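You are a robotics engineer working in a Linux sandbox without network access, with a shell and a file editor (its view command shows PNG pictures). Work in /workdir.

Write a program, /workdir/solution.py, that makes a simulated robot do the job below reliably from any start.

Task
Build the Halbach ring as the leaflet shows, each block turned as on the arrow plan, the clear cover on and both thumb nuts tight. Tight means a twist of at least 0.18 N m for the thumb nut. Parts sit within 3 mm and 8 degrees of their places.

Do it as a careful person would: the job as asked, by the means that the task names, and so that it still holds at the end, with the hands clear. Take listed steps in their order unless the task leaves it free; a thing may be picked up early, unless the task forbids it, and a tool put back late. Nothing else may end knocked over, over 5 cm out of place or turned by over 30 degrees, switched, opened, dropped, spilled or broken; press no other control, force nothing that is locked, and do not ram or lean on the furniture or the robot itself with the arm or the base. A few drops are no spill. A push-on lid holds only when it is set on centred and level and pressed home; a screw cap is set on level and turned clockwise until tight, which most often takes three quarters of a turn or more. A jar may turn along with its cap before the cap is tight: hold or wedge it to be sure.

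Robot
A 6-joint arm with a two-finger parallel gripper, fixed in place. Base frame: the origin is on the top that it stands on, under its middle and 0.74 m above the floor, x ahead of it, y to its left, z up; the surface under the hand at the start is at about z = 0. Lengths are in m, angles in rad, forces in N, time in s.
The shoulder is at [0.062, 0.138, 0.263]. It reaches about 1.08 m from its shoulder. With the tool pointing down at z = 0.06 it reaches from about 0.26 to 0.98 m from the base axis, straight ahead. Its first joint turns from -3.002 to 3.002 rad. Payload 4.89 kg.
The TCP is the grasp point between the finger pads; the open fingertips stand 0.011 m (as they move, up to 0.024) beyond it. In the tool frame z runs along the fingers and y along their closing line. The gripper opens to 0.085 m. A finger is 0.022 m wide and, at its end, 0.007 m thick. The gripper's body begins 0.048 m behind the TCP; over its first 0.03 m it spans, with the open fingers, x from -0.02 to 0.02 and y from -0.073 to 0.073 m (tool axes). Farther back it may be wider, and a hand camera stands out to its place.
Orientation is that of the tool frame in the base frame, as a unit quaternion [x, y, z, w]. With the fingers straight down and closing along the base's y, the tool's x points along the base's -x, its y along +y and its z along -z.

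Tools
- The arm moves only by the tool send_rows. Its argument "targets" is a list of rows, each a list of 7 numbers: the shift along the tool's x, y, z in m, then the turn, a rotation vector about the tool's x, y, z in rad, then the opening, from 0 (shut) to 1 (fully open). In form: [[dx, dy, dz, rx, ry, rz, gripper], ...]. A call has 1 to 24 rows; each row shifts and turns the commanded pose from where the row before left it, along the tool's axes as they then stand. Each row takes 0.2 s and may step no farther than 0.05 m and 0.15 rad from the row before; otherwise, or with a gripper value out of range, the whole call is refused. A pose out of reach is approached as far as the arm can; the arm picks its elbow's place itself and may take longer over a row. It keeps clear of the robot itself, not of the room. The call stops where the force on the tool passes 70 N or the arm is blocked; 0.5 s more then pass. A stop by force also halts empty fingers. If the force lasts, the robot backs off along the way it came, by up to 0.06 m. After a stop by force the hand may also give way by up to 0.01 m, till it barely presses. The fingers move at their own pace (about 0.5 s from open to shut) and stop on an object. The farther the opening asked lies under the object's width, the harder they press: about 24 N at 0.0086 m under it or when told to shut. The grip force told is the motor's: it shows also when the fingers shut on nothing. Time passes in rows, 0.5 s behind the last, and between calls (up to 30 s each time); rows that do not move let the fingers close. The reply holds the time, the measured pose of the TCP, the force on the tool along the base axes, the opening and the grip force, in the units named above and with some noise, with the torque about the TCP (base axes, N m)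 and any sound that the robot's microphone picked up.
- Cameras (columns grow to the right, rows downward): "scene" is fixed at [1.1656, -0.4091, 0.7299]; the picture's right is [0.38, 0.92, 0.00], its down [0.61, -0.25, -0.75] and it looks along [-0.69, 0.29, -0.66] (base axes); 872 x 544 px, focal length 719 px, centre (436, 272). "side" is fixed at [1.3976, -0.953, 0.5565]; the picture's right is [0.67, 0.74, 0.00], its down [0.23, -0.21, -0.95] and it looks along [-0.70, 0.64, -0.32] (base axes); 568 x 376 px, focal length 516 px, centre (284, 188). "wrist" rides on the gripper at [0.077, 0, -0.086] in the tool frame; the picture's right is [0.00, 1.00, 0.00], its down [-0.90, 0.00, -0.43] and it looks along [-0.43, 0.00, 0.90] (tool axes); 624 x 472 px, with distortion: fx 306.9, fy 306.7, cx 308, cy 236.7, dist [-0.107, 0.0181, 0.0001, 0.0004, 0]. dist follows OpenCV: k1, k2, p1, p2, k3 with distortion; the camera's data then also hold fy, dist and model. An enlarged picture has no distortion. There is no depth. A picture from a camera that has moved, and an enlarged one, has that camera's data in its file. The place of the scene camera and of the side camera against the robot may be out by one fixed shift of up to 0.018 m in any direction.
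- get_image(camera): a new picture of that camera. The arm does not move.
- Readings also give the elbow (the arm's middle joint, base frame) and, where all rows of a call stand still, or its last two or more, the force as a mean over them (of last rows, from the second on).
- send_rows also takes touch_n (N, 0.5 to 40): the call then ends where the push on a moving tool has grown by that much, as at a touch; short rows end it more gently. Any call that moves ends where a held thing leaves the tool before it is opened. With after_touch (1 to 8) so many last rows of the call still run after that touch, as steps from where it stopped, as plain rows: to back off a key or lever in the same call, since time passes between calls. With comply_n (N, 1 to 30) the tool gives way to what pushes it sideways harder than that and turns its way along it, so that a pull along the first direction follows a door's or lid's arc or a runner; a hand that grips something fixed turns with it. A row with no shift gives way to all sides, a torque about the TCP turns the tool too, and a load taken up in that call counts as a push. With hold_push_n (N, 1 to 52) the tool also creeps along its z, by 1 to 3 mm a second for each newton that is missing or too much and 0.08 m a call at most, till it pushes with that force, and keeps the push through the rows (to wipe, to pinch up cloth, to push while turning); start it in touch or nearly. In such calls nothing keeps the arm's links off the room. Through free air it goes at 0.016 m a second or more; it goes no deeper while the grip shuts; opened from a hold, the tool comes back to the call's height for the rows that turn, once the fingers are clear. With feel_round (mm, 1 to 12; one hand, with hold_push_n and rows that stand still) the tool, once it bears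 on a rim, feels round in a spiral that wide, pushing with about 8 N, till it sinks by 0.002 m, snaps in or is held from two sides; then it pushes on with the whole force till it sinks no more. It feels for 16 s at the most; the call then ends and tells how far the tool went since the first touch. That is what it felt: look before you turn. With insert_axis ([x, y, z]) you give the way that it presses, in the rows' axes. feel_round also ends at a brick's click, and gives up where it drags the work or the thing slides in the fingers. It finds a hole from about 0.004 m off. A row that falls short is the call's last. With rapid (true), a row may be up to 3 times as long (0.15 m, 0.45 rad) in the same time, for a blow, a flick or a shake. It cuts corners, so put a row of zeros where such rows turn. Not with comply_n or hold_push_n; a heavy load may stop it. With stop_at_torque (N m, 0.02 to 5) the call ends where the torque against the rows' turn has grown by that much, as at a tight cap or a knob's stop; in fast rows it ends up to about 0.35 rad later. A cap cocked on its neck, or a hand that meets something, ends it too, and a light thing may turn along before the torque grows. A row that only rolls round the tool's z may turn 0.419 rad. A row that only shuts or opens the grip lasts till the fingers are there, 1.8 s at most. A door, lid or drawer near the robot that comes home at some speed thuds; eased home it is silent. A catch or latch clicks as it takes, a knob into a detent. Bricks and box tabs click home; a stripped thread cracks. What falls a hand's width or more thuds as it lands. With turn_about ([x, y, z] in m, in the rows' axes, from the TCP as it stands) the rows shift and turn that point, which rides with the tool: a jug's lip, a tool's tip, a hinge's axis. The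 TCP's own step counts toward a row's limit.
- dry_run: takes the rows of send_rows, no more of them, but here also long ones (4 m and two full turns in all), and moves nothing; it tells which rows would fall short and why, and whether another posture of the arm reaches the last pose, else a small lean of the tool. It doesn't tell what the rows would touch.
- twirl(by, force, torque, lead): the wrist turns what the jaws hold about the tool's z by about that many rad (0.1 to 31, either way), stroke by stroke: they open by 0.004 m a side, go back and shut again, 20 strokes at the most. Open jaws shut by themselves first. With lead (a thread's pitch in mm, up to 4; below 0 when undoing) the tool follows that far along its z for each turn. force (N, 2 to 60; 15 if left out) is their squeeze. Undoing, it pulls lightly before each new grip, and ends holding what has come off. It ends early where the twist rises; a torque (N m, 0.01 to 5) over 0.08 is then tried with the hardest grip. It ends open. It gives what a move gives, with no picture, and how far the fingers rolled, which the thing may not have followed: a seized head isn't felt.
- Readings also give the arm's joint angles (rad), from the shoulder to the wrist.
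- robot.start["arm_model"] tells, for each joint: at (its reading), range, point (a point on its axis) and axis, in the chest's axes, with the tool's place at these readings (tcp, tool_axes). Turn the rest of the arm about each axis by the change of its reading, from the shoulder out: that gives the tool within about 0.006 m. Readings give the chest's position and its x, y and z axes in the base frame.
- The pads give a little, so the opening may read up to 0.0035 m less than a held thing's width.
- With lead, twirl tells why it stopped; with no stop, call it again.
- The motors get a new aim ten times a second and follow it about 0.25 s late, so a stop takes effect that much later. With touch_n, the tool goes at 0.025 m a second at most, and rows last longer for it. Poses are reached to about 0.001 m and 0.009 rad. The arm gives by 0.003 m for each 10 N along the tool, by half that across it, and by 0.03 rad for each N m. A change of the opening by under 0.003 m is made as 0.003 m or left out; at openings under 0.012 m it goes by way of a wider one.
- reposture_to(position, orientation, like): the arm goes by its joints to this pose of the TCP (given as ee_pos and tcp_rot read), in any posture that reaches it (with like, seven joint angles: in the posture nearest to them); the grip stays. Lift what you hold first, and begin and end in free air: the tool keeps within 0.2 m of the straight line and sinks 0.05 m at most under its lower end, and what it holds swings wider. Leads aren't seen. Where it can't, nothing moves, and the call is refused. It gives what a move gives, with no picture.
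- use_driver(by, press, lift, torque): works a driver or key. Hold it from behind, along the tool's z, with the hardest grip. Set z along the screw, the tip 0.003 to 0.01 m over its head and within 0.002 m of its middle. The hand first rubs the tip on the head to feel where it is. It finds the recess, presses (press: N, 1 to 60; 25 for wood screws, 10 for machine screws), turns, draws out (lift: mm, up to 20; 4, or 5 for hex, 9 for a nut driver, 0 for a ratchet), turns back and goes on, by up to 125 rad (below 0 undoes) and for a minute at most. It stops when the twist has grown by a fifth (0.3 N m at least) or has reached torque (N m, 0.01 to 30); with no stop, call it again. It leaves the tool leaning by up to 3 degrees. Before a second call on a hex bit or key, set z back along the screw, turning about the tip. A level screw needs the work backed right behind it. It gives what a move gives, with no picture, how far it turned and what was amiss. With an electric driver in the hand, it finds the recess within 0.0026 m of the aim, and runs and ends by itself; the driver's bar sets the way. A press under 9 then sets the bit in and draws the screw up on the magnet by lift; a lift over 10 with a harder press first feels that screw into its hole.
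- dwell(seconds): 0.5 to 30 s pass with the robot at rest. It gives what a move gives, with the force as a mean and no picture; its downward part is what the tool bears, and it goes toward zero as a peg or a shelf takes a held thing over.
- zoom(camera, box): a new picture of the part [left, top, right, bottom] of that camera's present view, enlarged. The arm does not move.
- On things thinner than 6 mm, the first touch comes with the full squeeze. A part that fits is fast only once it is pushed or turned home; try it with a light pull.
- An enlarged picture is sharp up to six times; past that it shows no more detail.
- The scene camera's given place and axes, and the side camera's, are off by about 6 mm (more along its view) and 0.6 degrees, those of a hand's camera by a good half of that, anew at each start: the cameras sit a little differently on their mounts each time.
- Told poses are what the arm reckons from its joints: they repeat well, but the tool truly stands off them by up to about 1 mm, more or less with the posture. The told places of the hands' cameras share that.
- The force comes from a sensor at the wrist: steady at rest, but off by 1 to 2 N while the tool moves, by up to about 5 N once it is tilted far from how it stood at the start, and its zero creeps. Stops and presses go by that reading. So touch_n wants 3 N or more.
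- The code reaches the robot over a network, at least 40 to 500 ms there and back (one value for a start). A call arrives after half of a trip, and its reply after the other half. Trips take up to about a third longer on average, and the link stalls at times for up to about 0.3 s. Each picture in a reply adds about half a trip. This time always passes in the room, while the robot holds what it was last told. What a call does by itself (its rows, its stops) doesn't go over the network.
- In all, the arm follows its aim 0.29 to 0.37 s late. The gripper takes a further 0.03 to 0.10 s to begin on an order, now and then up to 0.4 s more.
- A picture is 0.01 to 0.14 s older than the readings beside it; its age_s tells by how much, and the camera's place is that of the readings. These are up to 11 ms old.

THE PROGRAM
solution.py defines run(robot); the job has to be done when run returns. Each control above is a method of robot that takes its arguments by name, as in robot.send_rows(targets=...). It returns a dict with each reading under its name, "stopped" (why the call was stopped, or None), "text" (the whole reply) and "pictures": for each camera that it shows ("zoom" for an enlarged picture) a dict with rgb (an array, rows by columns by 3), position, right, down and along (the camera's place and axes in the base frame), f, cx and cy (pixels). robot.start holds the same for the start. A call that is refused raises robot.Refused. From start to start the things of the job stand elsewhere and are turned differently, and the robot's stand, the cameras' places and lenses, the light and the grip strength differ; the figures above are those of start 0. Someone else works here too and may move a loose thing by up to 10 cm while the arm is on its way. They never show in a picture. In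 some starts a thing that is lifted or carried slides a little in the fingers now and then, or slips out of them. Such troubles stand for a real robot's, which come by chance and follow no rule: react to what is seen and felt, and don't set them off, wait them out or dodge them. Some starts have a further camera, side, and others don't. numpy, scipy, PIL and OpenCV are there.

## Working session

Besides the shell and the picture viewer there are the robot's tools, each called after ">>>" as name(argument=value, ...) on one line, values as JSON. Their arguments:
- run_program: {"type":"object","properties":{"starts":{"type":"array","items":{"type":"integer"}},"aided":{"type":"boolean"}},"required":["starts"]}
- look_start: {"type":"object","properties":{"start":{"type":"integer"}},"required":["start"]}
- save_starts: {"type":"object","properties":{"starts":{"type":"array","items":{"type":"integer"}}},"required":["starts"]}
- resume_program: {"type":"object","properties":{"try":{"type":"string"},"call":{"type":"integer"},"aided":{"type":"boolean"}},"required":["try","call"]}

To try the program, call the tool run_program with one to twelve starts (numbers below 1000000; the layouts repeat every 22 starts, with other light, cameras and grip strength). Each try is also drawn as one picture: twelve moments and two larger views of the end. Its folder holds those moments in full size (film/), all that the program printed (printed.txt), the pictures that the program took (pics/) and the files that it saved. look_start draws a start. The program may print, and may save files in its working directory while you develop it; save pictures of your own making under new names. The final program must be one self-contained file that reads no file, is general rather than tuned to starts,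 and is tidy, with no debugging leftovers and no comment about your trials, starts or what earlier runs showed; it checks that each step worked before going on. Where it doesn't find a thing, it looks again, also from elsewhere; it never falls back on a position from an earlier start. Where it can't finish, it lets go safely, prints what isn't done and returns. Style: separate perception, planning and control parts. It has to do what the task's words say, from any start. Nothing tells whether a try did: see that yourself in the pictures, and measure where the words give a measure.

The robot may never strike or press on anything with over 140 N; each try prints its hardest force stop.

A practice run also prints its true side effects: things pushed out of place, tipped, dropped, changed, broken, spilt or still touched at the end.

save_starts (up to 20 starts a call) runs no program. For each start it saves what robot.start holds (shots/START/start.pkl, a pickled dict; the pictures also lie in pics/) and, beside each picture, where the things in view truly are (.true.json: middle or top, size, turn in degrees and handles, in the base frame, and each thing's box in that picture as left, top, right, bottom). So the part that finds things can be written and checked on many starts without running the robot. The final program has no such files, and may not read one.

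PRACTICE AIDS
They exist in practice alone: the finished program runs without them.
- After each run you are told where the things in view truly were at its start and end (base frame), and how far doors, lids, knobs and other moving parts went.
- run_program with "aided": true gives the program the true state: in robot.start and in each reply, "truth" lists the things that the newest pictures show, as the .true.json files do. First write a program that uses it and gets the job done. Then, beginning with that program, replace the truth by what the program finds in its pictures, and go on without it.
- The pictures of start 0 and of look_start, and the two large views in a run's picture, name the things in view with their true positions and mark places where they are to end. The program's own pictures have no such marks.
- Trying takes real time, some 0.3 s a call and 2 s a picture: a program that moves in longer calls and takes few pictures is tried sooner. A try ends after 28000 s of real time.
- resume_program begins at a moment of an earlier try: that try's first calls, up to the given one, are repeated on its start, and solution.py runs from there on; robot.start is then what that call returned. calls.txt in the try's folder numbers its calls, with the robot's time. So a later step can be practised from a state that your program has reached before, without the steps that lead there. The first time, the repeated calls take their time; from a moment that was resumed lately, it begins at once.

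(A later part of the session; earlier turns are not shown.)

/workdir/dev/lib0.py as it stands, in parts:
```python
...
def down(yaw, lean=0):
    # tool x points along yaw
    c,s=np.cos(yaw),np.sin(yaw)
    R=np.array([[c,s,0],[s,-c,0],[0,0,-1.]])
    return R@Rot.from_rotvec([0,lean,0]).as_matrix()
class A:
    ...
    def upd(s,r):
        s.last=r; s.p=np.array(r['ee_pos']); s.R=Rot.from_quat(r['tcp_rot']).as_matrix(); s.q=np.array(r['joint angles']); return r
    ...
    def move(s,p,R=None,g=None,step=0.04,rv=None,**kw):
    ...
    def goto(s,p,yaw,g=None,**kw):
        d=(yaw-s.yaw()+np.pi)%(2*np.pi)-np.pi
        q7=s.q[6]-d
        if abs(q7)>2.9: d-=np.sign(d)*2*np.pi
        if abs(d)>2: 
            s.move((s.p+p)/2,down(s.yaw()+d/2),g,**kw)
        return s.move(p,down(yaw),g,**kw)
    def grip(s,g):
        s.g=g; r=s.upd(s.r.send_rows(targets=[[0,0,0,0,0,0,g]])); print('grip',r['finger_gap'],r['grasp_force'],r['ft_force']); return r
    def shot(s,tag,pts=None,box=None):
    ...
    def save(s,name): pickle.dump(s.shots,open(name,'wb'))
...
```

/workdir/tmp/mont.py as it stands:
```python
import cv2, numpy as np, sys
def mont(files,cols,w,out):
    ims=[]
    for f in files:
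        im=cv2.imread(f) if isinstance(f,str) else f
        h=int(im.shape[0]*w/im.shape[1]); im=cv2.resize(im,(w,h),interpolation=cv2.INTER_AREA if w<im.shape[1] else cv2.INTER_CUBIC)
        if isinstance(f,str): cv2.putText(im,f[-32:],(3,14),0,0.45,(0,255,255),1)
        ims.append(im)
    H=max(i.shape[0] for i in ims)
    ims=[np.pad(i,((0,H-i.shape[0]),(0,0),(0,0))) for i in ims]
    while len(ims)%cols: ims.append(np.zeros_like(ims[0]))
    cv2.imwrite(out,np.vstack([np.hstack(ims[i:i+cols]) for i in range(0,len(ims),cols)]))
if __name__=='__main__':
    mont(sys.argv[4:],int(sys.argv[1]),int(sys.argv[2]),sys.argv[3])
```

>>> run_program(starts=[13], aided=true)

```text
start 13: the program ran to its end; ended at 4 s after 33 calls; force stops 0; side effects: none; picture: runs/007_start13/film.png
truly, at the start (base frame, m): ring base middle [0.433, -0.252, 0.029], turned 31.0 degrees; arrow block middle [0.544, -0.117, 0.016], turned 14.0 degrees; arrow block middle [0.241, -0.044, 0.016], turned 81.0 degrees; arrow block middle [0.516, -0.068, 0.016], turned -90.0 degrees; arrow block middle [0.497, 0.056, 0.016], turned -75.0 degrees; arrow block middle [0.335, 0.035, 0.016], turned 118.0 degrees; arrow block middle [0.36, 0.083, 0.016], turned -67.0 degrees; arrow block middle [0.574, -0.038, 0.016], turned -75.0 degrees; arrow block middle [0.248, -0.107, 0.016], turned 95.0 degrees; clear cover middle [0.758, -0.408, 0.014], turned -57.0 degrees; thumb nut middle [0.508, -0.414, 0.008], turned -105.0 degrees; thumb nut middle [0.68, -0.135, 0.008], turned 125.0 degrees
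truly, at the end (base frame, m): ring base middle [0.433, -0.252, 0.029], turned 31.0 degrees; arrow block middle [0.544, -0.117, 0.016], turned 14.0 degrees; arrow block middle [0.241, -0.044, 0.016], turned 81.0 degrees; arrow block middle [0.516, -0.068, 0.016], turned -90.0 degrees; arrow block middle [0.497, 0.056, 0.016], turned -75.0 degrees; arrow block middle [0.335, 0.035, 0.016], turned 118.0 degrees; arrow block middle [0.36, 0.083, 0.016], turned -67.0 degrees; arrow block middle [0.574, -0.038, 0.016], turned -75.0 degrees; arrow block middle [0.248, -0.107, 0.016], turned 95.0 degrees; clear cover middle [0.758, -0.408, 0.014], turned -57.0 degrees; thumb nut middle [0.508, -0.414, 0.008], turned -105.0 degrees; thumb nut middle [0.68, -0.135, 0.008], turned 125.0 degrees; arrow plan middle [0.572, 0.177, 0.133], turned -44.0 degrees
d about the base axes)
[0.18, -0.126] 0.55 1.6 row 2 (row 2: the arm would meet the robot's body; short by 0.035 m and 0.0 rad; no clear posture reaches the last pose from here)
[0.18, -0.126] 0.55 3.1 row 2 (row 2: the arm would meet the robot's body; short by 0.049 m and 0.0 rad; no clear posture reaches the last pose from here; it does with the tool turned by [-0.314, 0.332, 0.279] rad about the base axes)
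[0.18, -0.126] 0.55 -1.6 row 2 (row 2: the arm would meet the robot's body; short by 0.035 m and 0.0 rad; no clear posture reaches the last pose from here)
[0.241, -0.044] 0 0 row 1, 2 (row 1: the arm would meet the robot's body; short by 0.069 m and 1.257 rad; no clear posture reaches the last pose from here; it does with the tool turned by [0.262, -0.07, 0.0] rad about the base axes)
[0.241, -0.044] 0 1.6 row 1, 2 (row 1: the arm would meet the robot's body; short by 0.069 m and 0.593 rad; no clear posture reaches the last pose from here; it does with the tool turned by [0.122, 0.506, 0.0] rad about the base axes)
[0.241, -0.044] 0 3.1 row 1, 2 (row 1: the arm would meet the robot's body; short by 0.069 m and 0.07 rad; no clear posture reaches the last pose from here; it does with the tool turned by [-0.14, 0.227, 0.0] rad about the base axes)
[0.241, -0.044] 0 -1.6 row 1, 2 (row 1: the arm would meet the robot's body; short by 0.068 m and 0.733 rad; no clear posture reaches the last pose from here; it does with the tool turned by [-0.262, 0.07, 0.0] rad about the base axes)
[0.241, -0.044] 0.25 0 row 2 (row 2: the arm would meet the robot's body; short by 0.061 m and 0.0 rad; another posture of the arm reaches the last pose)
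[0.241, -0.044] 0.25 1.6 row 2 (row 2: the arm would meet the robot's body; short by 0.061 m and 0.0 rad; another posture of the arm reaches the last pose)
[0.241, -0.044] 0.25 3.1 row 2 (row 2: the arm would meet the robot's body; short by 0.061 m and 0.0 rad; another posture of the arm reaches the last pose)
[0.241, -0.044] 0.25 -1.6 row 2 (row 2: the arm would meet the robot's body; short by 0.061 m and 0.0 rad; another posture of the arm reaches the last pose)
[0.241, -0.044] 0.4 0 every row is in reach
[0.241, -0.044] 0.4 1.6 every row is in reach
[0.241, -0.044] 0.4 3.1 every row is in reach
[0.241, -0.044] 0.4 -1.6 every row is in reach
[0.241, -0.044] 0.55 0 every row is in reach
[0.241, -0.044] 0.55 1.6 every row is in reach
[0.241, -0.044] 0.55 3.1 every row is in reach
[0.241, -0.044] 0.55 -1.6 every row is in reach
```

```bash
cd /workdir; cat runs/007_start13/printed.txt | head -24 | cut -c1-260
```

```text
move err [-0.2  0.2  0.3] [-0.0024 -0.0016 -0.0013] [-0.874 -0.126  0.     2.538  2.409  1.571 -0.476] [-0.9, -0.6, -0.7] 0.0853
[0.18, -0.126] 0 0 row 1, 2 (row 1: the arm would meet the robot's body; short by 0.086 m and 1.274 rad; no clear posture reaches the last pose from here)
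[0.18, -0.126] 0 1.6 row 1, 2 (row 1: the arm would meet the robot's body; short by 0.086 m and 0.925 rad; no clear posture reaches the last pose from here)
[0.18, -0.126] 0 3.1 row 1, 2 (row 1: the arm would meet the robot's body; short by 0.087 m and 0.192 rad; no clear posture reaches the last pose from here)
[0.18, -0.126] 0 -1.6 row 1, 2 (row 1: the arm would meet the robot's body; short by 0.087 m and 0.541 rad; no clear posture reaches the last pose from here)
[0.18, -0.126] 0.25 0 row 1, 2 (row 1: joint 6 at its end; short by 0.035 m and 0.559 rad; no clear posture reaches the last pose from here; it does with the tool turned by [0.017, 0.524, 0.087] rad about the base axes)
[0.18, -0.126] 0.25 1.6 row 2 (row 2: the arm would meet the robot's body; short by 0.075 m and 0.0 rad; no clear posture reaches the last pose from here)
[0.18, -0.126] 0.25 3.1 row 2 (row 2: the arm would meet the robot's body; short by 0.08 m and 0.0 rad; no clear posture reaches the last pose from here; it does with the tool turned by [0.017, 0.524, 0.087] rad about the base axes)
[0.18, -0.126] 0.25 -1.6 row 2 (row 2: the arm would meet the robot's body; short by 0.075 m and 0.0 rad; no clear posture reaches the last pose from here)
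[0.18, -0.126] 0.4 0 row 1, 2 (row 1: joint 6 at its end; short by 0.031 m and 0.506 rad; no clear posture reaches the last pose from here; it does with the tool turned by [-0.332, 0.349, 0.209] rad about the base axes)
[0.18, -0.126] 0.4 1.6 row 2 (row 2: the arm would meet the robot's body; short by 0.051 m and 0.0 rad; no clear posture reaches the last pose from here)
[0.18, -0.126] 0.4 3.1 row 2 (row 2: the arm would meet the robot's body; short by 0.064 m and 0.0 rad; no clear posture reaches the last pose from here; it does with the tool turned by [-0.332, 0.349, 0.209] rad about the base axes)
[0.18, -0.126] 0.4 -1.6 row 2 (row 2: the arm would meet the robot's body; short by 0.051 m and 0.0 rad; no clear posture reaches the last pose from here)
[0.18, -0.126] 0.55 0 row 1, 2 (row 1: joint 6 at its end; short by 0.027 m and 0.471 rad; no clear posture reaches the last pose from here; it does with the tool turned by [-0.314, 0.332, 0.279] rad about the base axes)
[0.18, -0.126] 0.55 1.6 row 2 (row 2: the arm would meet the robot's body; short by 0.035 m and 0.0 rad; no clear posture reaches the last pose from here)
[0.18, -0.126] 0.55 3.1 row 2 (row 2: the arm would meet the robot's body; short by 0.049 m and 0.0 rad; no clear posture reaches the last pose from here; it does with the tool turned by [-0.314, 0.332, 0.279] rad about the base axes)
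[0.18, -0.126] 0.55 -1.6 row 2 (row 2: the arm would meet the robot's body; short by 0.035 m and 0.0 rad; no clear posture reaches the last pose from here)
[0.241, -0.044] 0 0 row 1, 2 (row 1: the arm would meet the robot's body; short by 0.069 m and 1.257 rad; no clear posture reaches the last pose from here; it does with the tool turned by [0.262, -0.07, 0.0] rad about the base axes)
[0.241, -0.044] 0 1.6 row 1, 2 (row 1: the arm would meet the robot's body; short by 0.069 m and 0.593 rad; no clear posture reaches the last pose from here; it does with the tool turned by [0.122, 0.506, 0.0] rad about the base axes)
[0.241, -0.044] 0 3.1 row 1, 2 (row 1: the arm would meet the robot's body; short by 0.069 m and 0.07 rad; no clear posture reaches the last pose from here; it does with the tool turned by [-0.14, 0.227, 0.0] rad about the base axes)
[0.241, -0.044] 0 -1.6 row 1, 2 (row 1: the arm would meet the robot's body; short by 0.068 m and 0.733 rad; no clear posture reaches the last pose from here; it does with the tool turned by [-0.262, 0.07, 0.0] rad about the base axes)
[0.241, -0.044] 0.25 0 row 2 (row 2: the arm would meet the robot's body; short by 0.061 m and 0.0 rad; another posture of the arm reaches the last pose)
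[0.241, -0.044] 0.25 1.6 row 2 (row 2: the arm would meet the robot's body; short by 0.061 m and 0.0 rad; another posture of the arm reaches the last pose)
[0.241, -0.044] 0.25 3.1 row 2 (row 2: the arm would meet the robot's body; short by 0.061 m and 0.0 rad; another posture of the arm reaches the last pose)
```

```bash
cd /workdir; cat > dev/lib1.py <<'E'
from lib0 import *
np.set_printoptions(suppress=True,linewidth=170)
class B(A):
    def fine(s,p,R,**kw):
        # correct relative to what is measured
        p=np.array(p); s.move(p,R,**kw)
    def z(s,dz,n=1,**kw):
        r=s.upd(s.r.send_rows(targets=[[0,0,dz/n,0,0,0,s.g]]*n,**kw)); s.show(r); return r
    def show(s,r):
        extra={k:v for k,v in r.items() if k not in('text','pictures','truth','t','ee_pos','tcp_rot','ft_force','ft_torque','finger_gap','grasp_force','joint angles','elbow','chest position','chest axes',"joints allow a turn about the tool's z of")}
        print('  t',r['t'],r['ee_pos'],r['tcp_rot'],'F',r['ft_force'],r['ft_torque'],r['finger_gap'],r['grasp_force'],extra)
    def feel(s,mm,push=8,n=5):
        r=s.upd(s.r.send_rows(targets=[[0,0,0,0,0,0,s.g]]*n,hold_push_n=push,feel_round=mm)); s.show(r); return r
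E
cat > solution.py <<'E'
import sys,os; sys.path.insert(0,'/workdir/dev')
from lib1 import *
def run(robot):
    a=B(robot)
    for k,(cam,box) in enumerate((('scene',[100,0,330,290]),)):
        robot.zoom(camera=cam,box=box)
    c=np.array([.5439,-.1169]); y=np.radians(14.2)+np.pi
    ring=np.array([.42805,-.24296]); by=.5372
    Rb=np.array([[np.cos(by),-np.sin(by)],[np.sin(by),np.cos(by)]])
    a.goto(np.r_[c,.1],y,g=.42)
    a.move(np.r_[c,.0435],down(y)); a.grip(0.1)
    off=a.R.T@(np.r_[c,0]-a.p); off[1]=0; print('off',off)
    a.shot('held',box=[255,230,360,335])
    robot.zoom(camera='scene',box=[380,130,560,320])
    a.move(np.r_[c,.12],down(y))
    R=down(by+np.pi)
    pk=ring+Rb@[.056,0]
    for d in ([0,0],[.0005,0],[0,.001],[.0015,-.001],[-.002,.002]):
        tgt=np.r_[pk+Rb@d,.033]-R@off
        if a.p[2]>.11: a.move(tgt+[0,0,.04],R)
        a.move(tgt,R)
        print('TRY',d,'actual',np.round(1000*Rb.T@((a.p+a.R@off)[:2]-pk),2))
        a.z(.022,6,touch_n=4)
        print('   bottom at',np.round(1000*(a.p+a.R@off)[2],1),np.round(1000*Rb.T@((a.p+a.R@off)[:2]-pk),2))
        if (a.p+a.R@off)[2]>.025:
            a.feel(3)
            print('   bottom at',np.round(1000*(a.p+a.R@off)[2],1),np.round(1000*Rb.T@((a.p+a.R@off)[:2]-pk),2))
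            a.z(.02,5,touch_n=6)
            print('   bottom at',np.round(1000*(a.p+a.R@off)[2],1),np.round(1000*Rb.T@((a.p+a.R@off)[:2]-pk),2))
        a.shot('held',box=[255,230,360,335])
        a.z(-.022,3)
    a.save('shots.pkl')
E
```

```text
(no output)
```

>>> run_program(starts=[13], aided=true)

```text
start 13: the program ran to its end; ended at 57 s after 36 calls; force stops 0; side effects: ring block0 is still touched; picture: runs/008_start13/film.png
truly, at the start (base frame, m): ring base middle [0.433, -0.252, 0.029], turned 31.0 degrees; arrow block middle [0.544, -0.117, 0.016], turned 14.0 degrees; arrow block middle [0.241, -0.044, 0.016], turned 81.0 degrees; arrow block middle [0.516, -0.068, 0.016], turned -90.0 degrees; arrow block middle [0.497, 0.056, 0.016], turned -75.0 degrees; arrow block middle [0.335, 0.035, 0.016], turned 118.0 degrees; arrow block middle [0.36, 0.083, 0.016], turned -67.0 degrees; arrow block middle [0.574, -0.038, 0.016], turned -75.0 degrees; arrow block middle [0.248, -0.107, 0.016], turned 95.0 degrees; clear cover middle [0.758, -0.408, 0.014], turned -57.0 degrees; thumb nut middle [0.508, -0.414, 0.008], turned -105.0 degrees; thumb nut middle [0.68, -0.135, 0.008], turned 125.0 degrees
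truly, at the end (base frame, m): ring base middle [0.433, -0.252, 0.029], turned 31.0 degrees; arrow block middle [0.476, -0.214, 0.051], turned 31.0 degrees; arrow block middle [0.241, -0.044, 0.016], turned 81.0 degrees; arrow block middle [0.516, -0.068, 0.016], turned -90.0 degrees; arrow block middle [0.497, 0.056, 0.016], turned -75.0 degrees; arrow block middle [0.335, 0.035, 0.016], turned 118.0 degrees; arrow block middle [0.36, 0.083, 0.016], turned -67.0 degrees; arrow block middle [0.574, -0.038, 0.016], turned -75.0 degrees; arrow block middle [0.248, -0.107, 0.016], turned 95.0 degrees; clear cover middle [0.758, -0.408, 0.014], turned -57.0 degrees; thumb nut middle [0.508, -0.414, 0.008], turned -105.0 degrees; thumb nut middle [0.68, -0.135, 0.008], turned 125.0 degrees; leaflet middle [0.858, -0.111, 0.133], turned -45.0 degrees; arrow plan middle [0.572, 0.177, 0.133], turned -44.0 degrees
': [-0.0015, 0.0002, -0.0153], 'stopped in row 5': 'it sank and bears again, or is held from two sides; the commanded pose is now the measured one'}
   bottom at 14.0 [ 0.37 -0.56]
  t 45.8 [0.4773, -0.2143, 0.0578] [-0.264, 0.965, 0.001, 0.003] F [-0.9, -0.8, 0.8] [0.07, -0.14, -0.01] 0.02 22.5 {'stopped': "stopped in row 3: the force on the tool changed by as much as was asked; the commanded pose now lies on the row's line, as far along as the tool got", 'stopped in row 3': "the force on the tool changed by as much as was asked; the commanded pose now lies on the row's line, as far along as the tool got"}
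   bottom at 14.0 [ 0.37 -0.56]
  t 47.2 [0.4771, -0.2143, 0.0791] [-0.264, 0.965, 0.001, 0.003] F [-0.8, 0.2, -0.9] [-0.01, -0.1, -0.01] 0.02 22.4 {'stopped': None}
move err [-0.18 -0.45  0.01] [-0.0039 -0.0011  0.0031] [-0.768  0.368  0.     2.255  2.62   1.571 -1.302] [-0.4, 0.5, -0.8] 0.02
TRY [-0.002, 0.002] actual [-2.34  1.88]
  t 49.6 [0.4746, -0.2135, 0.0734] [-0.264, 0.965, 0.001, -0.001] F [0.4, -0.4, 0.3] [0.0, -0.17, 0.0] 0.02 23.0 {'stopped': "stopped in row 3: the force on the tool changed by as much as was asked; the commanded pose now lies on the row's line, as far along as the tool got", 'stopped in row 3': "the force on the tool changed by as much as was asked; the commanded pose now lies on the row's line, as far along as the tool got"}
   bottom at 29.6 [-1.88  1.6 ]
  t 54.3 [0.4762, -0.2142, 0.0575] [-0.268, 0.963, 0.001, 0.0] F [-1.0, -0.2, 0.9] [0.05, -0.12, 0.01] 0.02 22.9 {'stopped': 'stopped in row 5: it sank and bears again, or is held from two sides; the commanded pose is now the measured one', 'mean force': [0.5, -0.58, 4.54], 'the tool went since the first touch': [0.0011, -0.0003, -0.015], 'stopped in row 5': 'it sank and bears again, or is held from two sides; the commanded pose is now the measured one'}
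   bottom at 13.7 [-0.78  0.15]
  t 55.3 [0.4764, -0.2144, 0.0575] [-0.268, 0.963, 0.001, 0.0] F [-0.9, -0.4, 1.1] [0.03, -0.17, 0.01] 0.02 22.9 {'stopped': "stopped in row 2: the force on the tool changed by as much as was asked; the commanded pose now lies on the row's line, as far along as the tool got", 'stopped in row 2': "the force on the tool changed by as much as was asked; the commanded pose now lies on the row's line, as far along as the tool got"}
   bottom at 13.7 [-0.71 -0.13]
  t 56.8 [0.476, -0.2139, 0.0792] [-0.268, 0.963, 0.001, 0.0] F [-0.6, -0.3, -0.6] [0.04, -0.09, -0.01] 0.02 23.0 {'stopped': None}
```

```bash
cd /workdir; cat runs/008_start13/printed.txt | grep -v 'move err' | cut -c1-420; python3 tmp/mont.py 4 480 tmp/m1.png $(ls runs/008_start13/pics/*zoom.png)
```

```text
grip 0.02 22.7 [0.1, 0.1, 0.4]
off [0.00088763 0.         0.04379487]
TRY [0, 0] actual [-0.03  0.22]
  t 10.9 [0.4772, -0.2138, 0.0577] [-0.264, 0.965, 0.001, -0.001] F [-0.1, -1.0, 0.9] [0.09, -0.08, 0.0] 0.02 22.8 {'stopped': "stopped in row 6: the force on the tool changed by as much as was asked; the commanded pose now lies on the row's line, as far along as the tool got", 'stopped in row 6': "the force on the tool changed by as much as was asked; the commanded pose now lies on the row's line, as far along as th
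   bottom at 13.9 [0.2  0.01]
  t 12.3 [0.4769, -0.2139, 0.0794] [-0.264, 0.965, 0.002, -0.002] F [-0.2, 0.1, -0.7] [-0.02, -0.03, 0.0] 0.02 22.7 {'stopped': None}
TRY [0.0005, 0] actual [0.89 0.12]
  t 14.6 [0.477, -0.2139, 0.0719] [-0.267, 0.964, 0.001, 0.002] F [-1.5, -0.7, -1.1] [0.03, -0.09, -0.01] 0.02 22.7 {'stopped': "stopped in row 4: the force on the tool changed by as much as was asked; the commanded pose now lies on the row's line, as far along as the tool got", 'stopped in row 4': "the force on the tool changed by as much as was asked; the commanded pose now lies on the row's line, as far along as t
   bottom at 28.1 [ 0.23 -0.05]
  t 21.9 [0.4758, -0.2146, 0.0576] [-0.267, 0.964, 0.001, 0.008] F [0.1, 0.4, 1.0] [0.07, -0.04, -0.01] 0.02 22.7 {'stopped': 'stopped in row 5: it sank and bears again, or is held from two sides; the commanded pose is now the measured one', 'mean force': [-3.79, -1.26, 5.97], 'the tool went since the first touch': [-0.0015, -0.0004, 0.0001], 'stopped in row 5': 'it sank and bears again, or is held from two sides; th
   bottom at 13.8 [-0.65 -0.17]
  t 23.0 [0.476, -0.2147, 0.0575] [-0.267, 0.964, 0.0, 0.008] F [-0.1, -0.5, 1.0] [0.04, -0.06, 0.0] 0.02 23.3 {'stopped': "stopped in row 3: the force on the tool changed by as much as was asked; the commanded pose now lies on the row's line, as far along as the tool got", 'stopped in row 3': "the force on the tool changed by as much as was asked; the commanded pose now lies on the row's line, as far along as the to
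   bottom at 13.7 [-0.55 -0.45]
  t 24.5 [0.4759, -0.2143, 0.0795] [-0.267, 0.964, 0.0, 0.008] F [-0.8, 0.7, -0.8] [-0.12, -0.13, -0.01] 0.02 22.9 {'stopped': None}
TRY [0, 0.001] actual [-1.08  1.08]
  t 26.7 [0.4762, -0.2139, 0.0721] [-0.267, 0.964, 0.002, -0.001] F [-0.2, -0.4, -0.7] [-0.01, -0.08, -0.02] 0.02 23.1 {'stopped': "stopped in row 4: the force on the tool changed by as much as was asked; the commanded pose now lies on the row's line, as far along as the tool got", 'stopped in row 4': "the force on the tool changed by as much as was asked; the commanded pose now lies on the row's line, as far along a
   bottom at 28.3 [-0.69  0.52]
  t 34.0 [0.4778, -0.2146, 0.0575] [-0.264, 0.965, 0.004, -0.004] F [-1.7, 0.4, 0.9] [-0.06, -0.11, 0.02] 0.02 23.2 {'stopped': 'stopped in row 5: it sank and bears again, or is held from two sides; the commanded pose is now the measured one', 'mean force': [0.15, -0.88, 6.48], 'the tool went since the first touch': [0.0012, -0.0005, 0.0002], 'stopped in row 5': 'it sank and bears again, or is held from two sides; th
   bottom at 13.7 [ 0.12 -0.66]
  t 35.0 [0.4777, -0.2145, 0.0575] [-0.263, 0.965, 0.004, -0.003] F [-0.9, 0.2, 1.0] [-0.03, -0.11, 0.01] 0.02 22.8 {'stopped': "stopped in row 2: the force on the tool changed by as much as was asked; the commanded pose now lies on the row's line, as far along as the tool got", 'stopped in row 2': "the force on the tool changed by as much as was asked; the commanded pose now lies on the row's line, as far along as t
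   bottom at 13.7 [ 0.17 -0.54]
  t 36.5 [0.4777, -0.2145, 0.0795] [-0.263, 0.965, 0.004, -0.004] F [-0.3, -0.2, -0.6] [0.03, -0.03, -0.01] 0.02 22.8 {'stopped': None}
TRY [0.0015, -0.001] actual [ 1.69 -1.5 ]
  t 38.6 [0.479, -0.2145, 0.073] [-0.267, 0.964, -0.002, 0.0] F [-1.1, 0.0, -0.5] [-0.1, -0.04, -0.01] 0.02 23.4 {'stopped': "stopped in row 3: the force on the tool changed by as much as was asked; the commanded pose now lies on the row's line, as far along as the tool got", 'stopped in row 3': "the force on the tool changed by as much as was asked; the commanded pose now lies on the row's line, as far along as the 
   bottom at 29.2 [ 1.4  -1.79]
  t 44.7 [0.4773, -0.2143, 0.0578] [-0.264, 0.965, 0.001, 0.003] F [-1.2, -0.7, 0.8] [0.1, -0.12, 0.0] 0.02 23.1 {'stopped': 'stopped in row 5: it sank and bears again, or is held from two sides; the commanded pose is now the measured one', 'mean force': [-3.27, 0.63, 5.85], 'the tool went since the first touch': [-0.0015, 0.0002, -0.0153], 'stopped in row 5': 'it sank and bears again, or is held from two sides; the 
   bottom at 14.0 [ 0.37 -0.56]
  t 45.8 [0.4773, -0.2143, 0.0578] [-0.264, 0.965, 0.001, 0.003] F [-0.9, -0.8, 0.8] [0.07, -0.14, -0.01] 0.02 22.5 {'stopped': "stopped in row 3: the force on the tool changed by as much as was asked; the commanded pose now lies on the row's line, as far along as the tool got", 'stopped in row 3': "the force on the tool changed by as much as was asked; the commanded pose now lies on the row's line, as far along as t
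   bottom at 14.0 [ 0.37 -0.56]
  t 47.2 [0.4771, -0.2143, 0.0791] [-0.264, 0.965, 0.001, 0.003] F [-0.8, 0.2, -0.9] [-0.01, -0.1, -0.01] 0.02 22.4 {'stopped': None}
TRY [-0.002, 0.002] actual [-2.34  1.88]
  t 49.6 [0.4746, -0.2135, 0.0734] [-0.264, 0.965, 0.001, -0.001] F [0.4, -0.4, 0.3] [0.0, -0.17, 0.0] 0.02 23.0 {'stopped': "stopped in row 3: the force on the tool changed by as much as was asked; the commanded pose now lies on the row's line, as far along as the tool got", 'stopped in row 3': "the force on the tool changed by as much as was asked; the commanded pose now lies on the row's line, as far along as the 
   bottom at 29.6 [-1.88  1.6 ]
  t 54.3 [0.4762, -0.2142, 0.0575] [-0.268, 0.963, 0.001, 0.0] F [-1.0, -0.2, 0.9] [0.05, -0.12, 0.01] 0.02 22.9 {'stopped': 'stopped in row 5: it sank and bears again, or is held from two sides; the commanded pose is now the measured one', 'mean force': [0.5, -0.58, 4.54], 'the tool went since the first touch': [0.0011, -0.0003, -0.015], 'stopped in row 5': 'it sank and bears again, or is held from two sides; the co
   bottom at 13.7 [-0.78  0.15]
  t 55.3 [0.4764, -0.2144, 0.0575] [-0.268, 0.963, 0.001, 0.0] F [-0.9, -0.4, 1.1] [0.03, -0.17, 0.01] 0.02 22.9 {'stopped': "stopped in row 2: the force on the tool changed by as much as was asked; the commanded pose now lies on the row's line, as far along as the tool got", 'stopped in row 2': "the force on the tool changed by as much as was asked; the commanded pose now lies on the row's line, as far along as the 
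   bottom at 13.7 [-0.71 -0.13]
  t 56.8 [0.476, -0.2139, 0.0792] [-0.268, 0.963, 0.001, 0.0] F [-0.6, -0.3, -0.6] [0.04, -0.09, -0.01] 0.02 23.0 {'stopped': None}
```

View /workdir/tmp/m1.png

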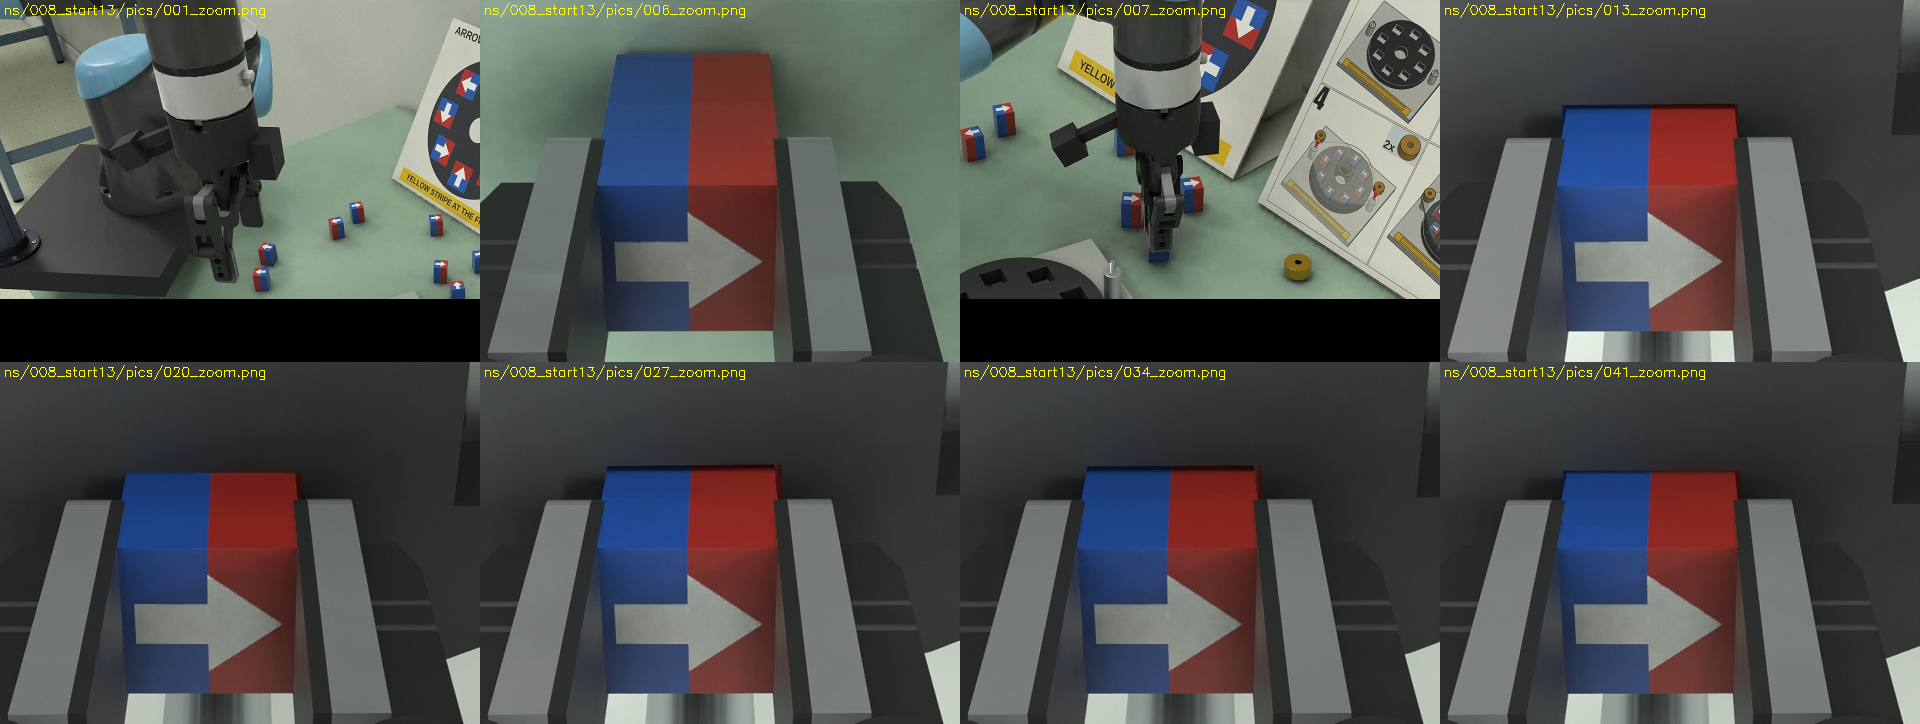

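```bash
cd /workdir; sed -i "s/        print('  t',r\['t'\]/        extra={k:(v[:150] if isinstance(v,str) else v) for k,v in extra.items() if not k.startswith('stopped in')}\n        print('  t',r['t']/" dev/lib1.py; cat > solution.py <<'E'
import sys,os; sys.path.insert(0,'/workdir/dev')
from lib1 import *
def run(robot):
    a=B(robot)
    c=np.array([.7578,-.4066]); y=np.radians(-57)-np.pi/2
    rc=np.array([.42805,-.24296]); by=.5372
    Rb=np.array([[np.cos(by),-np.sin(by)],[np.sin(by),np.cos(by)]])
    a.goto(np.r_[c,.12],y,g=.75)
    a.shot('cover_pre',box=[60,20,560,400])
    a.move(np.r_[c,.030],down(y)); a.grip(0.35)
    off=a.R.T@(np.r_[c,0]-a.p); off[1]=0; print('off',off)
    a.move(np.r_[c,.12],down(y))
    a.shot('cover_held',box=[30,20,590,420])
    R=down(by+np.pi/2)
    a.goto(np.r_[rc,.12],by+np.pi/2)
    tgt=np.r_[rc,.064]-R@off
    a.move(tgt,R)
    a.shot('cover_hover',box=[30,20,590,420])
    for d in ([.002,.001],[0,0]):
        a.move(tgt+np.r_[d,0],R)
        a.z(.022,6,touch_n=4); print('   bottom at',np.round(1000*(a.p+a.R@off),1))
        if (a.p+a.R@off)[2]>.05:
            a.feel(3); print('   bottom at',np.round(1000*(a.p+a.R@off),1))
        if d[0]: a.z(-.02,3)
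    a.grip(.7); a.z(-.07,3)
    a.shot('cover_on',box=[60,20,560,400])
    for c,sg,d in ((np.array([.5077,-.4139]),-1,[0,0]),(np.array([.6797,-.135]),1,[.0015,.001])):
        y=np.pi-.6
        a.goto(np.r_[c,.12],y,g=.5)
        a.move(np.r_[c,.027],down(y)); a.grip(0.15)
        off=a.R.T@(np.r_[c,0]-a.p); off[1]=0; print('off',off)
        a.move(np.r_[c,.12],down(y))
        a.shot('nut_held',box=[255,240,360,345])
        st=rc+Rb@[sg*.094,0]; R=down(y)
        a.goto(np.r_[st,.12],y)
        a.move(np.r_[st+d,.064]-R@off,R)
        a.shot('nut_hover',box=[255,220,360,345])
        a.z(.016,4,touch_n=4); print('   bottom at',np.round(1000*(a.p+a.R@off),1),st)
        a.feel(3); print('   bottom at',np.round(1000*(a.p+a.R@off),1))
        a.shot('nut_set',box=[255,220,360,345])
        for i in range(4):
            r=a.upd(robot.twirl(by=31,force=15,torque=.25,lead=1.0)); a.show(r); print(r['text'].split('\n')[0][:300]); print('   bottom at',np.round(1000*(a.p+a.R@off),1),a.q[6])
            a.shot('nut_twirled',box=[255,220,360,345])
            if r['stopped']: break
        a.g=.5
        a.grip(0.15)
        r=a.upd(robot.send_rows(targets=[[0,0,0,0,0,.04,a.g]]*8,stop_at_torque=.25)); a.show(r); print(a.q[6])
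        a.grip(.5); a.z(-.06,3)
        a.shot('nut_on',box=[235,130,380,280])
    a.save('shots.pkl')
E
```

```text
(no output)
```

>>> run_program(starts=[13], aided=true)

```text
start 13: the program ran to its end; ended at 427 s after 62 calls; force stops 0; side effects: none; picture: runs/009_start13/film.png
truly, at the start (base frame, m): ring base middle [0.433, -0.252, 0.029], turned 31.0 degrees; arrow block middle [0.544, -0.117, 0.016], turned 14.0 degrees; arrow block middle [0.241, -0.044, 0.016], turned 81.0 degrees; arrow block middle [0.516, -0.068, 0.016], turned -90.0 degrees; arrow block middle [0.497, 0.056, 0.016], turned -75.0 degrees; arrow block middle [0.335, 0.035, 0.016], turned 118.0 degrees; arrow block middle [0.36, 0.083, 0.016], turned -67.0 degrees; arrow block middle [0.574, -0.038, 0.016], turned -75.0 degrees; arrow block middle [0.248, -0.107, 0.016], turned 95.0 degrees; clear cover middle [0.758, -0.408, 0.014], turned -57.0 degrees; thumb nut middle [0.508, -0.414, 0.008], turned -105.0 degrees; thumb nut middle [0.68, -0.135, 0.008], turned 125.0 degrees
truly, at the end (base frame, m): ring base middle [0.431, -0.249, 0.029], turned 31.0 degrees; arrow block middle [0.544, -0.117, 0.016], turned 14.0 degrees; arrow block middle [0.241, -0.044, 0.016], turned 81.0 degrees; arrow block middle [0.516, -0.068, 0.016], turned -90.0 degrees; arrow block middle [0.497, 0.056, 0.016], turned -75.0 degrees; arrow block middle [0.335, 0.035, 0.016], turned 118.0 degrees; arrow block middle [0.36, 0.083, 0.016], turned -67.0 degrees; arrow block middle [0.574, -0.038, 0.016], turned -75.0 degrees; arrow block middle [0.248, -0.107, 0.016], turned 95.0 degrees; clear cover middle [0.426, -0.24, 0.06], turned -149.0 degrees; thumb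 nut middle [0.345, -0.288, 0.059], turned -127.0 degrees; thumb nut middle [0.507, -0.192, 0.059], turned 113.0 degrees; leaflet middle [0.858, -0.111, 0.133], turned -45.0 degrees; arrow plan middle [0.572, 0.177, 0.133], turned -44.0 degrees
0] 0.0428
move err [-0.4  0.   0.3] [-0.0082  0.0005  0.0011] [-0.431  0.724  0.     1.765  2.487  1.564  0.171] [-0.5, -0.1, 0.2] 0.0428
grip 0.026 22.7 [-0.4, 0.0, 0.7]
off [-0.00051265  0.          0.02719939]
move err [ 0.1  0.2 -0.3] [ 0.0026 -0.005   0.0011] [-0.426  0.565  0.     1.731  2.293  1.576  0.176] [-1.6, 0.1, -1.2] 0.026
move err [ 0.49 -0.34 -0.6 ] [0.0037 0.0051 0.0011] [-0.688  0.302  0.     2.171  2.48   1.569 -0.086] [-0.2, -0.4, -1.1] 0.026
move err [-0.59  0.67 -0.2 ] [-0.0051  0.0037  0.0011] [-0.686  0.368  0.     2.187  2.553  1.564 -0.086] [-0.8, 0.0, 0.1] 0.026
  t 249.8 [0.51, -0.193, 0.085] [0.296, 0.955, 0.003, 0.001] F [-0.1, -0.4, 0.8] [0.03, -0.08, 0.01] 0.026 22.8 {'stopped': "stopped in row 4: the force on the tool changed by as much as was asked; the commanded pose now lies on the row's line, as far along as the tool got"}
   bottom at [ 510.5 -193.2   57.8] [ 0.50880962 -0.19485715]
  t 258.3 [0.5104, -0.1951, 0.0836] [0.296, 0.955, 0.0, -0.002] F [-1.8, 0.7, 0.1] [-0.11, -0.09, 0.03] 0.0255 23.2 {'stopped': 'stopped in row 5: it sank and bears again, or is held from two sides; the commanded pose is now the measured one', 'mean force': [-1.34, 0.55, 6.97], 'the tool went since the first touch': [0.0003, -0.0022, -0.0014]}
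   bottom at [ 510.7 -195.4   56.4]
  t 323.4 [0.5087, -0.1942, 0.0802] [0.992, -0.129, -0.002, -0.005] F [-0.3, 0.3, -0.1] [-0.05, -0.04, 0.02] 0.0387 0.1 {'stopped': None, 'mean force': [-0.41, 0.13, -0.2], 'fingers rolled': 18.5, 'strokes': 7}
t: 323.4
   bottom at [ 508.1 -193.8   53. ] 2.712
  t 385.4 [0.5078, -0.1935, 0.077] [0.992, -0.128, -0.002, -0.002] F [-0.8, -0.3, 0.0] [0.04, -0.11, 0.0] 0.0387 0.1 {'stopped': None, 'mean force': [-0.63, -0.06, -0.69], 'fingers rolled': 15.708, 'strokes': 6}
t: 385.4
   bottom at [ 507.2 -193.2   49.8] 2.712
  t 420.3 [0.5078, -0.1924, 0.0752] [0.505, 0.863, 0.001, -0.002] F [-0.6, -0.4, -0.3] [0.06, -0.06, -0.01] 0.0387 0.1 {'stopped': 'the twist at the wrist rose to the torque asked for', 'mean force': [-0.58, -0.46, -0.29], 'fingers rolled': 3.56, 'strokes': 4}
t: 420.3
   bottom at [ 508.  -192.7   48. ] 0.374
grip 0.0255 22.8 [-0.8, 0.8, 1.0]
  t 424.2 [0.5076, -0.1924, 0.075] [0.634, 0.773, 0.001, -0.003] F [-0.8, -0.5, 0.4] [0.02, -0.06, 0.18] 0.0255 22.4 {'stopped': None}
0.688
grip 0.0425 0.1 [-0.6, -0.4, 0.0]
  t 426.7 [0.5072, -0.1925, 0.1355] [0.637, 0.771, 0.002, -0.002] F [-0.5, -0.5, -0.9] [0.07, -0.07, -0.01] 0.0425 0.0 {'stopped': None}
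```

```bash
cd /workdir; cat runs/009_start13/printed.txt | grep -v 'move err' | cut -c1-400 | head -32; python3 tmp/mont.py 5 400 tmp/m1.png $(ls runs/009_start13/pics/*zoom.png)
```

```text
grip 0.0447 23.0 [-1.1, -0.1, 1.9]
off [0.00000972 0.         0.02979461]
  t 13.8 [0.4311, -0.2415, 0.0878] [0.496, 0.868, -0.003, 0.0] F [-0.6, 0.0, 1.4] [0.07, -0.18, 0.05] 0.0447 22.6 {'stopped': "stopped in row 4: the force on the tool changed by as much as was asked; the commanded pose now lies on the row's line, as far along as the tool got"}
   bottom at [ 431.  -241.6   58. ]
  t 18.6 [0.4295, -0.2428, 0.0751] [0.493, 0.87, -0.011, -0.002] F [-1.0, 0.4, 0.6] [-0.02, -0.22, -0.01] 0.0452 22.9 {'stopped': 'stopped in row 5: it sank and bears again, or is held from two sides; the commanded pose is now the measured one', 'mean force': [-0.71, 0.36, 4.59], 'the tool went since the first touch': [-0.0012, -0.0011, -0.0126]}
   bottom at [ 429.1 -243.3   45.3]
  t 20.0 [0.4304, -0.2424, 0.0952] [0.493, 0.87, -0.013, -0.004] F [-1.0, 0.5, -1.6] [-0.08, -0.15, 0.0] 0.0452 22.1 {'stopped': None}
  t 23.1 [0.4279, -0.2438, 0.0753] [0.493, 0.87, -0.005, -0.003] F [-1.2, 0.2, -1.5] [-0.02, -0.17, 0.0] 0.0447 23.1 {'stopped': "stopped in row 6: the force on the tool changed by as much as was asked; the commanded pose now lies on the row's line, as far along as the tool got"}
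   bottom at [ 427.6 -244.    45.5]
grip 0.0595 0.1 [-1.1, 0.4, -0.4]
  t 25.7 [0.4273, -0.2431, 0.1452] [0.493, 0.87, -0.002, 0.002] F [-0.2, -0.8, -0.8] [0.11, -0.02, 0.0] 0.0595 0.1 {'stopped': None}
grip 0.026 23.1 [-0.3, -0.2, 0.7]
off [-0.00040139  0.          0.02709723]
  t 35.9 [0.3468, -0.2908, 0.0838] [0.296, 0.955, -0.001, 0.0] F [-0.1, 0.0, -2.0] [-0.03, -0.1, 0.03] 0.026 23.5 {'stopped': "stopped in row 4: the force on the tool changed by as much as was asked; the commanded pose now lies on the row's line, as far along as the tool got"}
   bottom at [ 347.1 -291.1   56.7] [ 0.34729038 -0.29106285]
  t 41.0 [0.347, -0.2907, 0.0835] [0.296, 0.955, -0.005, -0.002] F [-1.1, -0.5, 0.8] [0.01, -0.09, 0.01] 0.0255 22.6 {'stopped': 'stopped in row 5: it sank and bears again, or is held from two sides; the commanded pose is now the measured one', 'mean force': [-1.38, 2.12, 7.57], 'the tool went since the first touch': [0.0002, 0.0001, -0.0003]}
   bottom at [ 347.1 -291.2   56.4]
  t 106.0 [0.347, -0.2909, 0.0799] [0.957, -0.29, -0.001, -0.003] F [-0.7, -0.3, 0.0] [0.02, -0.1, 0.01] 0.0387 0.0 {'stopped': None, 'mean force': [-0.57, -0.41, -0.1], 'fingers rolled': 18.85, 'strokes': 7}
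t: 106.0
   bottom at [ 346.7 -290.5   52.8] 2.602
  t 168.6 [0.3464, -0.2901, 0.0767] [0.958, -0.286, 0.005, -0.001] F [-0.2, 0.6, 0.0] [-0.08, -0.02, 0.01] 0.0387 0.0 {'stopped': None, 'mean force': [-0.11, 0.46, -0.03], 'fingers rolled': 15.708, 'strokes': 6}
t: 168.6
   bottom at [ 346.3 -289.9   49.6] 2.588
  t 234.0 [0.3456, -0.2888, 0.0751] [0.614, 0.789, 0.001, -0.001] F [-0.1, 0.1, -0.4] [-0.04, -0.01, 0.01] 0.0387 0.1 {'stopped': 'the twist at the wrist rose to the torque asked for', 'mean force': [-0.18, 0.0, -0.25], 'fingers rolled': 6.37, 'strokes': 8}
t: 234.0
   bottom at [ 345.7 -289.1   48. ] 0.195
grip 0.0255 22.9 [-0.9, 0.9, 2.1]
  t 236.2 [0.3456, -0.2888, 0.0751] [0.621, 0.784, 0.001, -0.001] F [-0.5, -0.1, 0.4] [0.02, -0.07, -0.11] 0.0255 23.0 {'stopped': 'stopped in row 3: the torque grew by the amount asked; the commanded pose is now the measured one'}
0.213
grip 0.0428 0.0 [-0.7, -0.4, 0.1]
  t 238.7 [0.3455, -0.2885, 0.1355] [0.616, 0.788, 0.001, -0.001] F [-0.7, 0.4, -0.7] [-0.07, -0.09, -0.02] 0.0428 0.1 {'stopped': None}
grip 0.026 22.7 [-0.4, 0.0, 0.7]
```

View /workdir/tmp/m1.png

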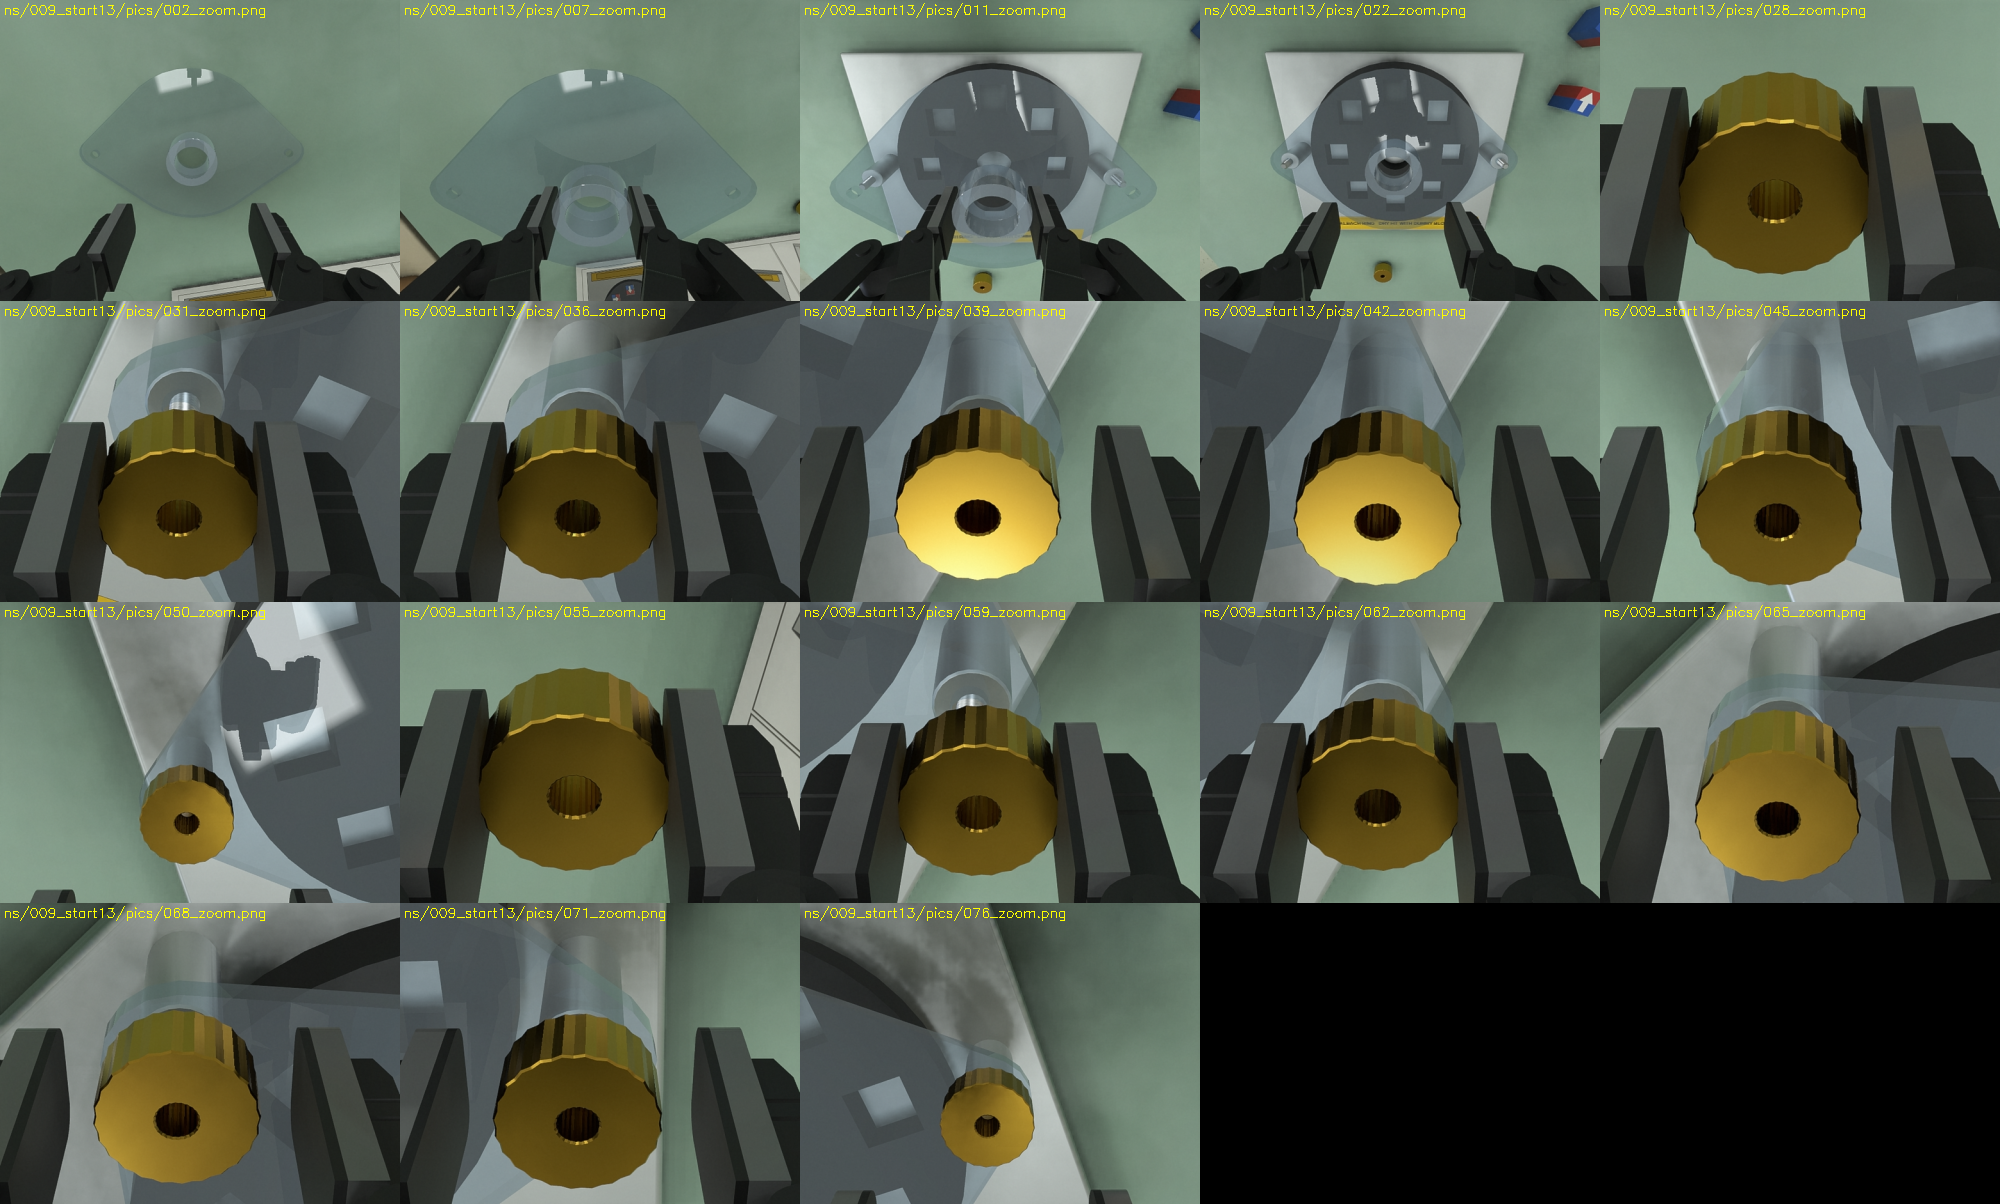

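```bash
cd /workdir; tail -12 runs/009_start13/calls.txt; cat > solution.py <<'E'
import sys,os; sys.path.insert(0,'/workdir/dev')
from lib1 import *
def run(robot):
    a=B(robot); a.upd(robot.dwell(seconds=.5))
    def nut():
        r=robot.zoom(camera='wrist',box=[255,220,360,345])
        return [(t['name'][:5],t['centre'],t['yaw']) for t in r['truth'] if t['name'] in('thumb nut','ring base')]
    print(a.last['ft_torque'],nut())
    a.grip(0)
    for i in range(16):
        r=a.upd(robot.send_rows(targets=[[0,0,0,0,0,.035 if i<10 else .07,a.g]]))
        print(round(a.q[6],3),r['ft_torque'],r['ft_force'],r['finger_gap'],r['grasp_force'],nut() if i%2 else '',[k for k in r if 'sound' in k or 'hear' in k])
    a.grip(.45); print(a.last['text'],nut())
E
```

```text
51 258.4 s zoom
52 323.4 s twirl
53 323.5 s zoom
54 385.4 s twirl
55 385.5 s zoom
56 420.3 s twirl
57 420.3 s zoom
58 421.5 s send_rows
59 424.2 s send_rows
60 425.4 s send_rows
61 426.7 s send_rows
62 426.8 s zoom
```

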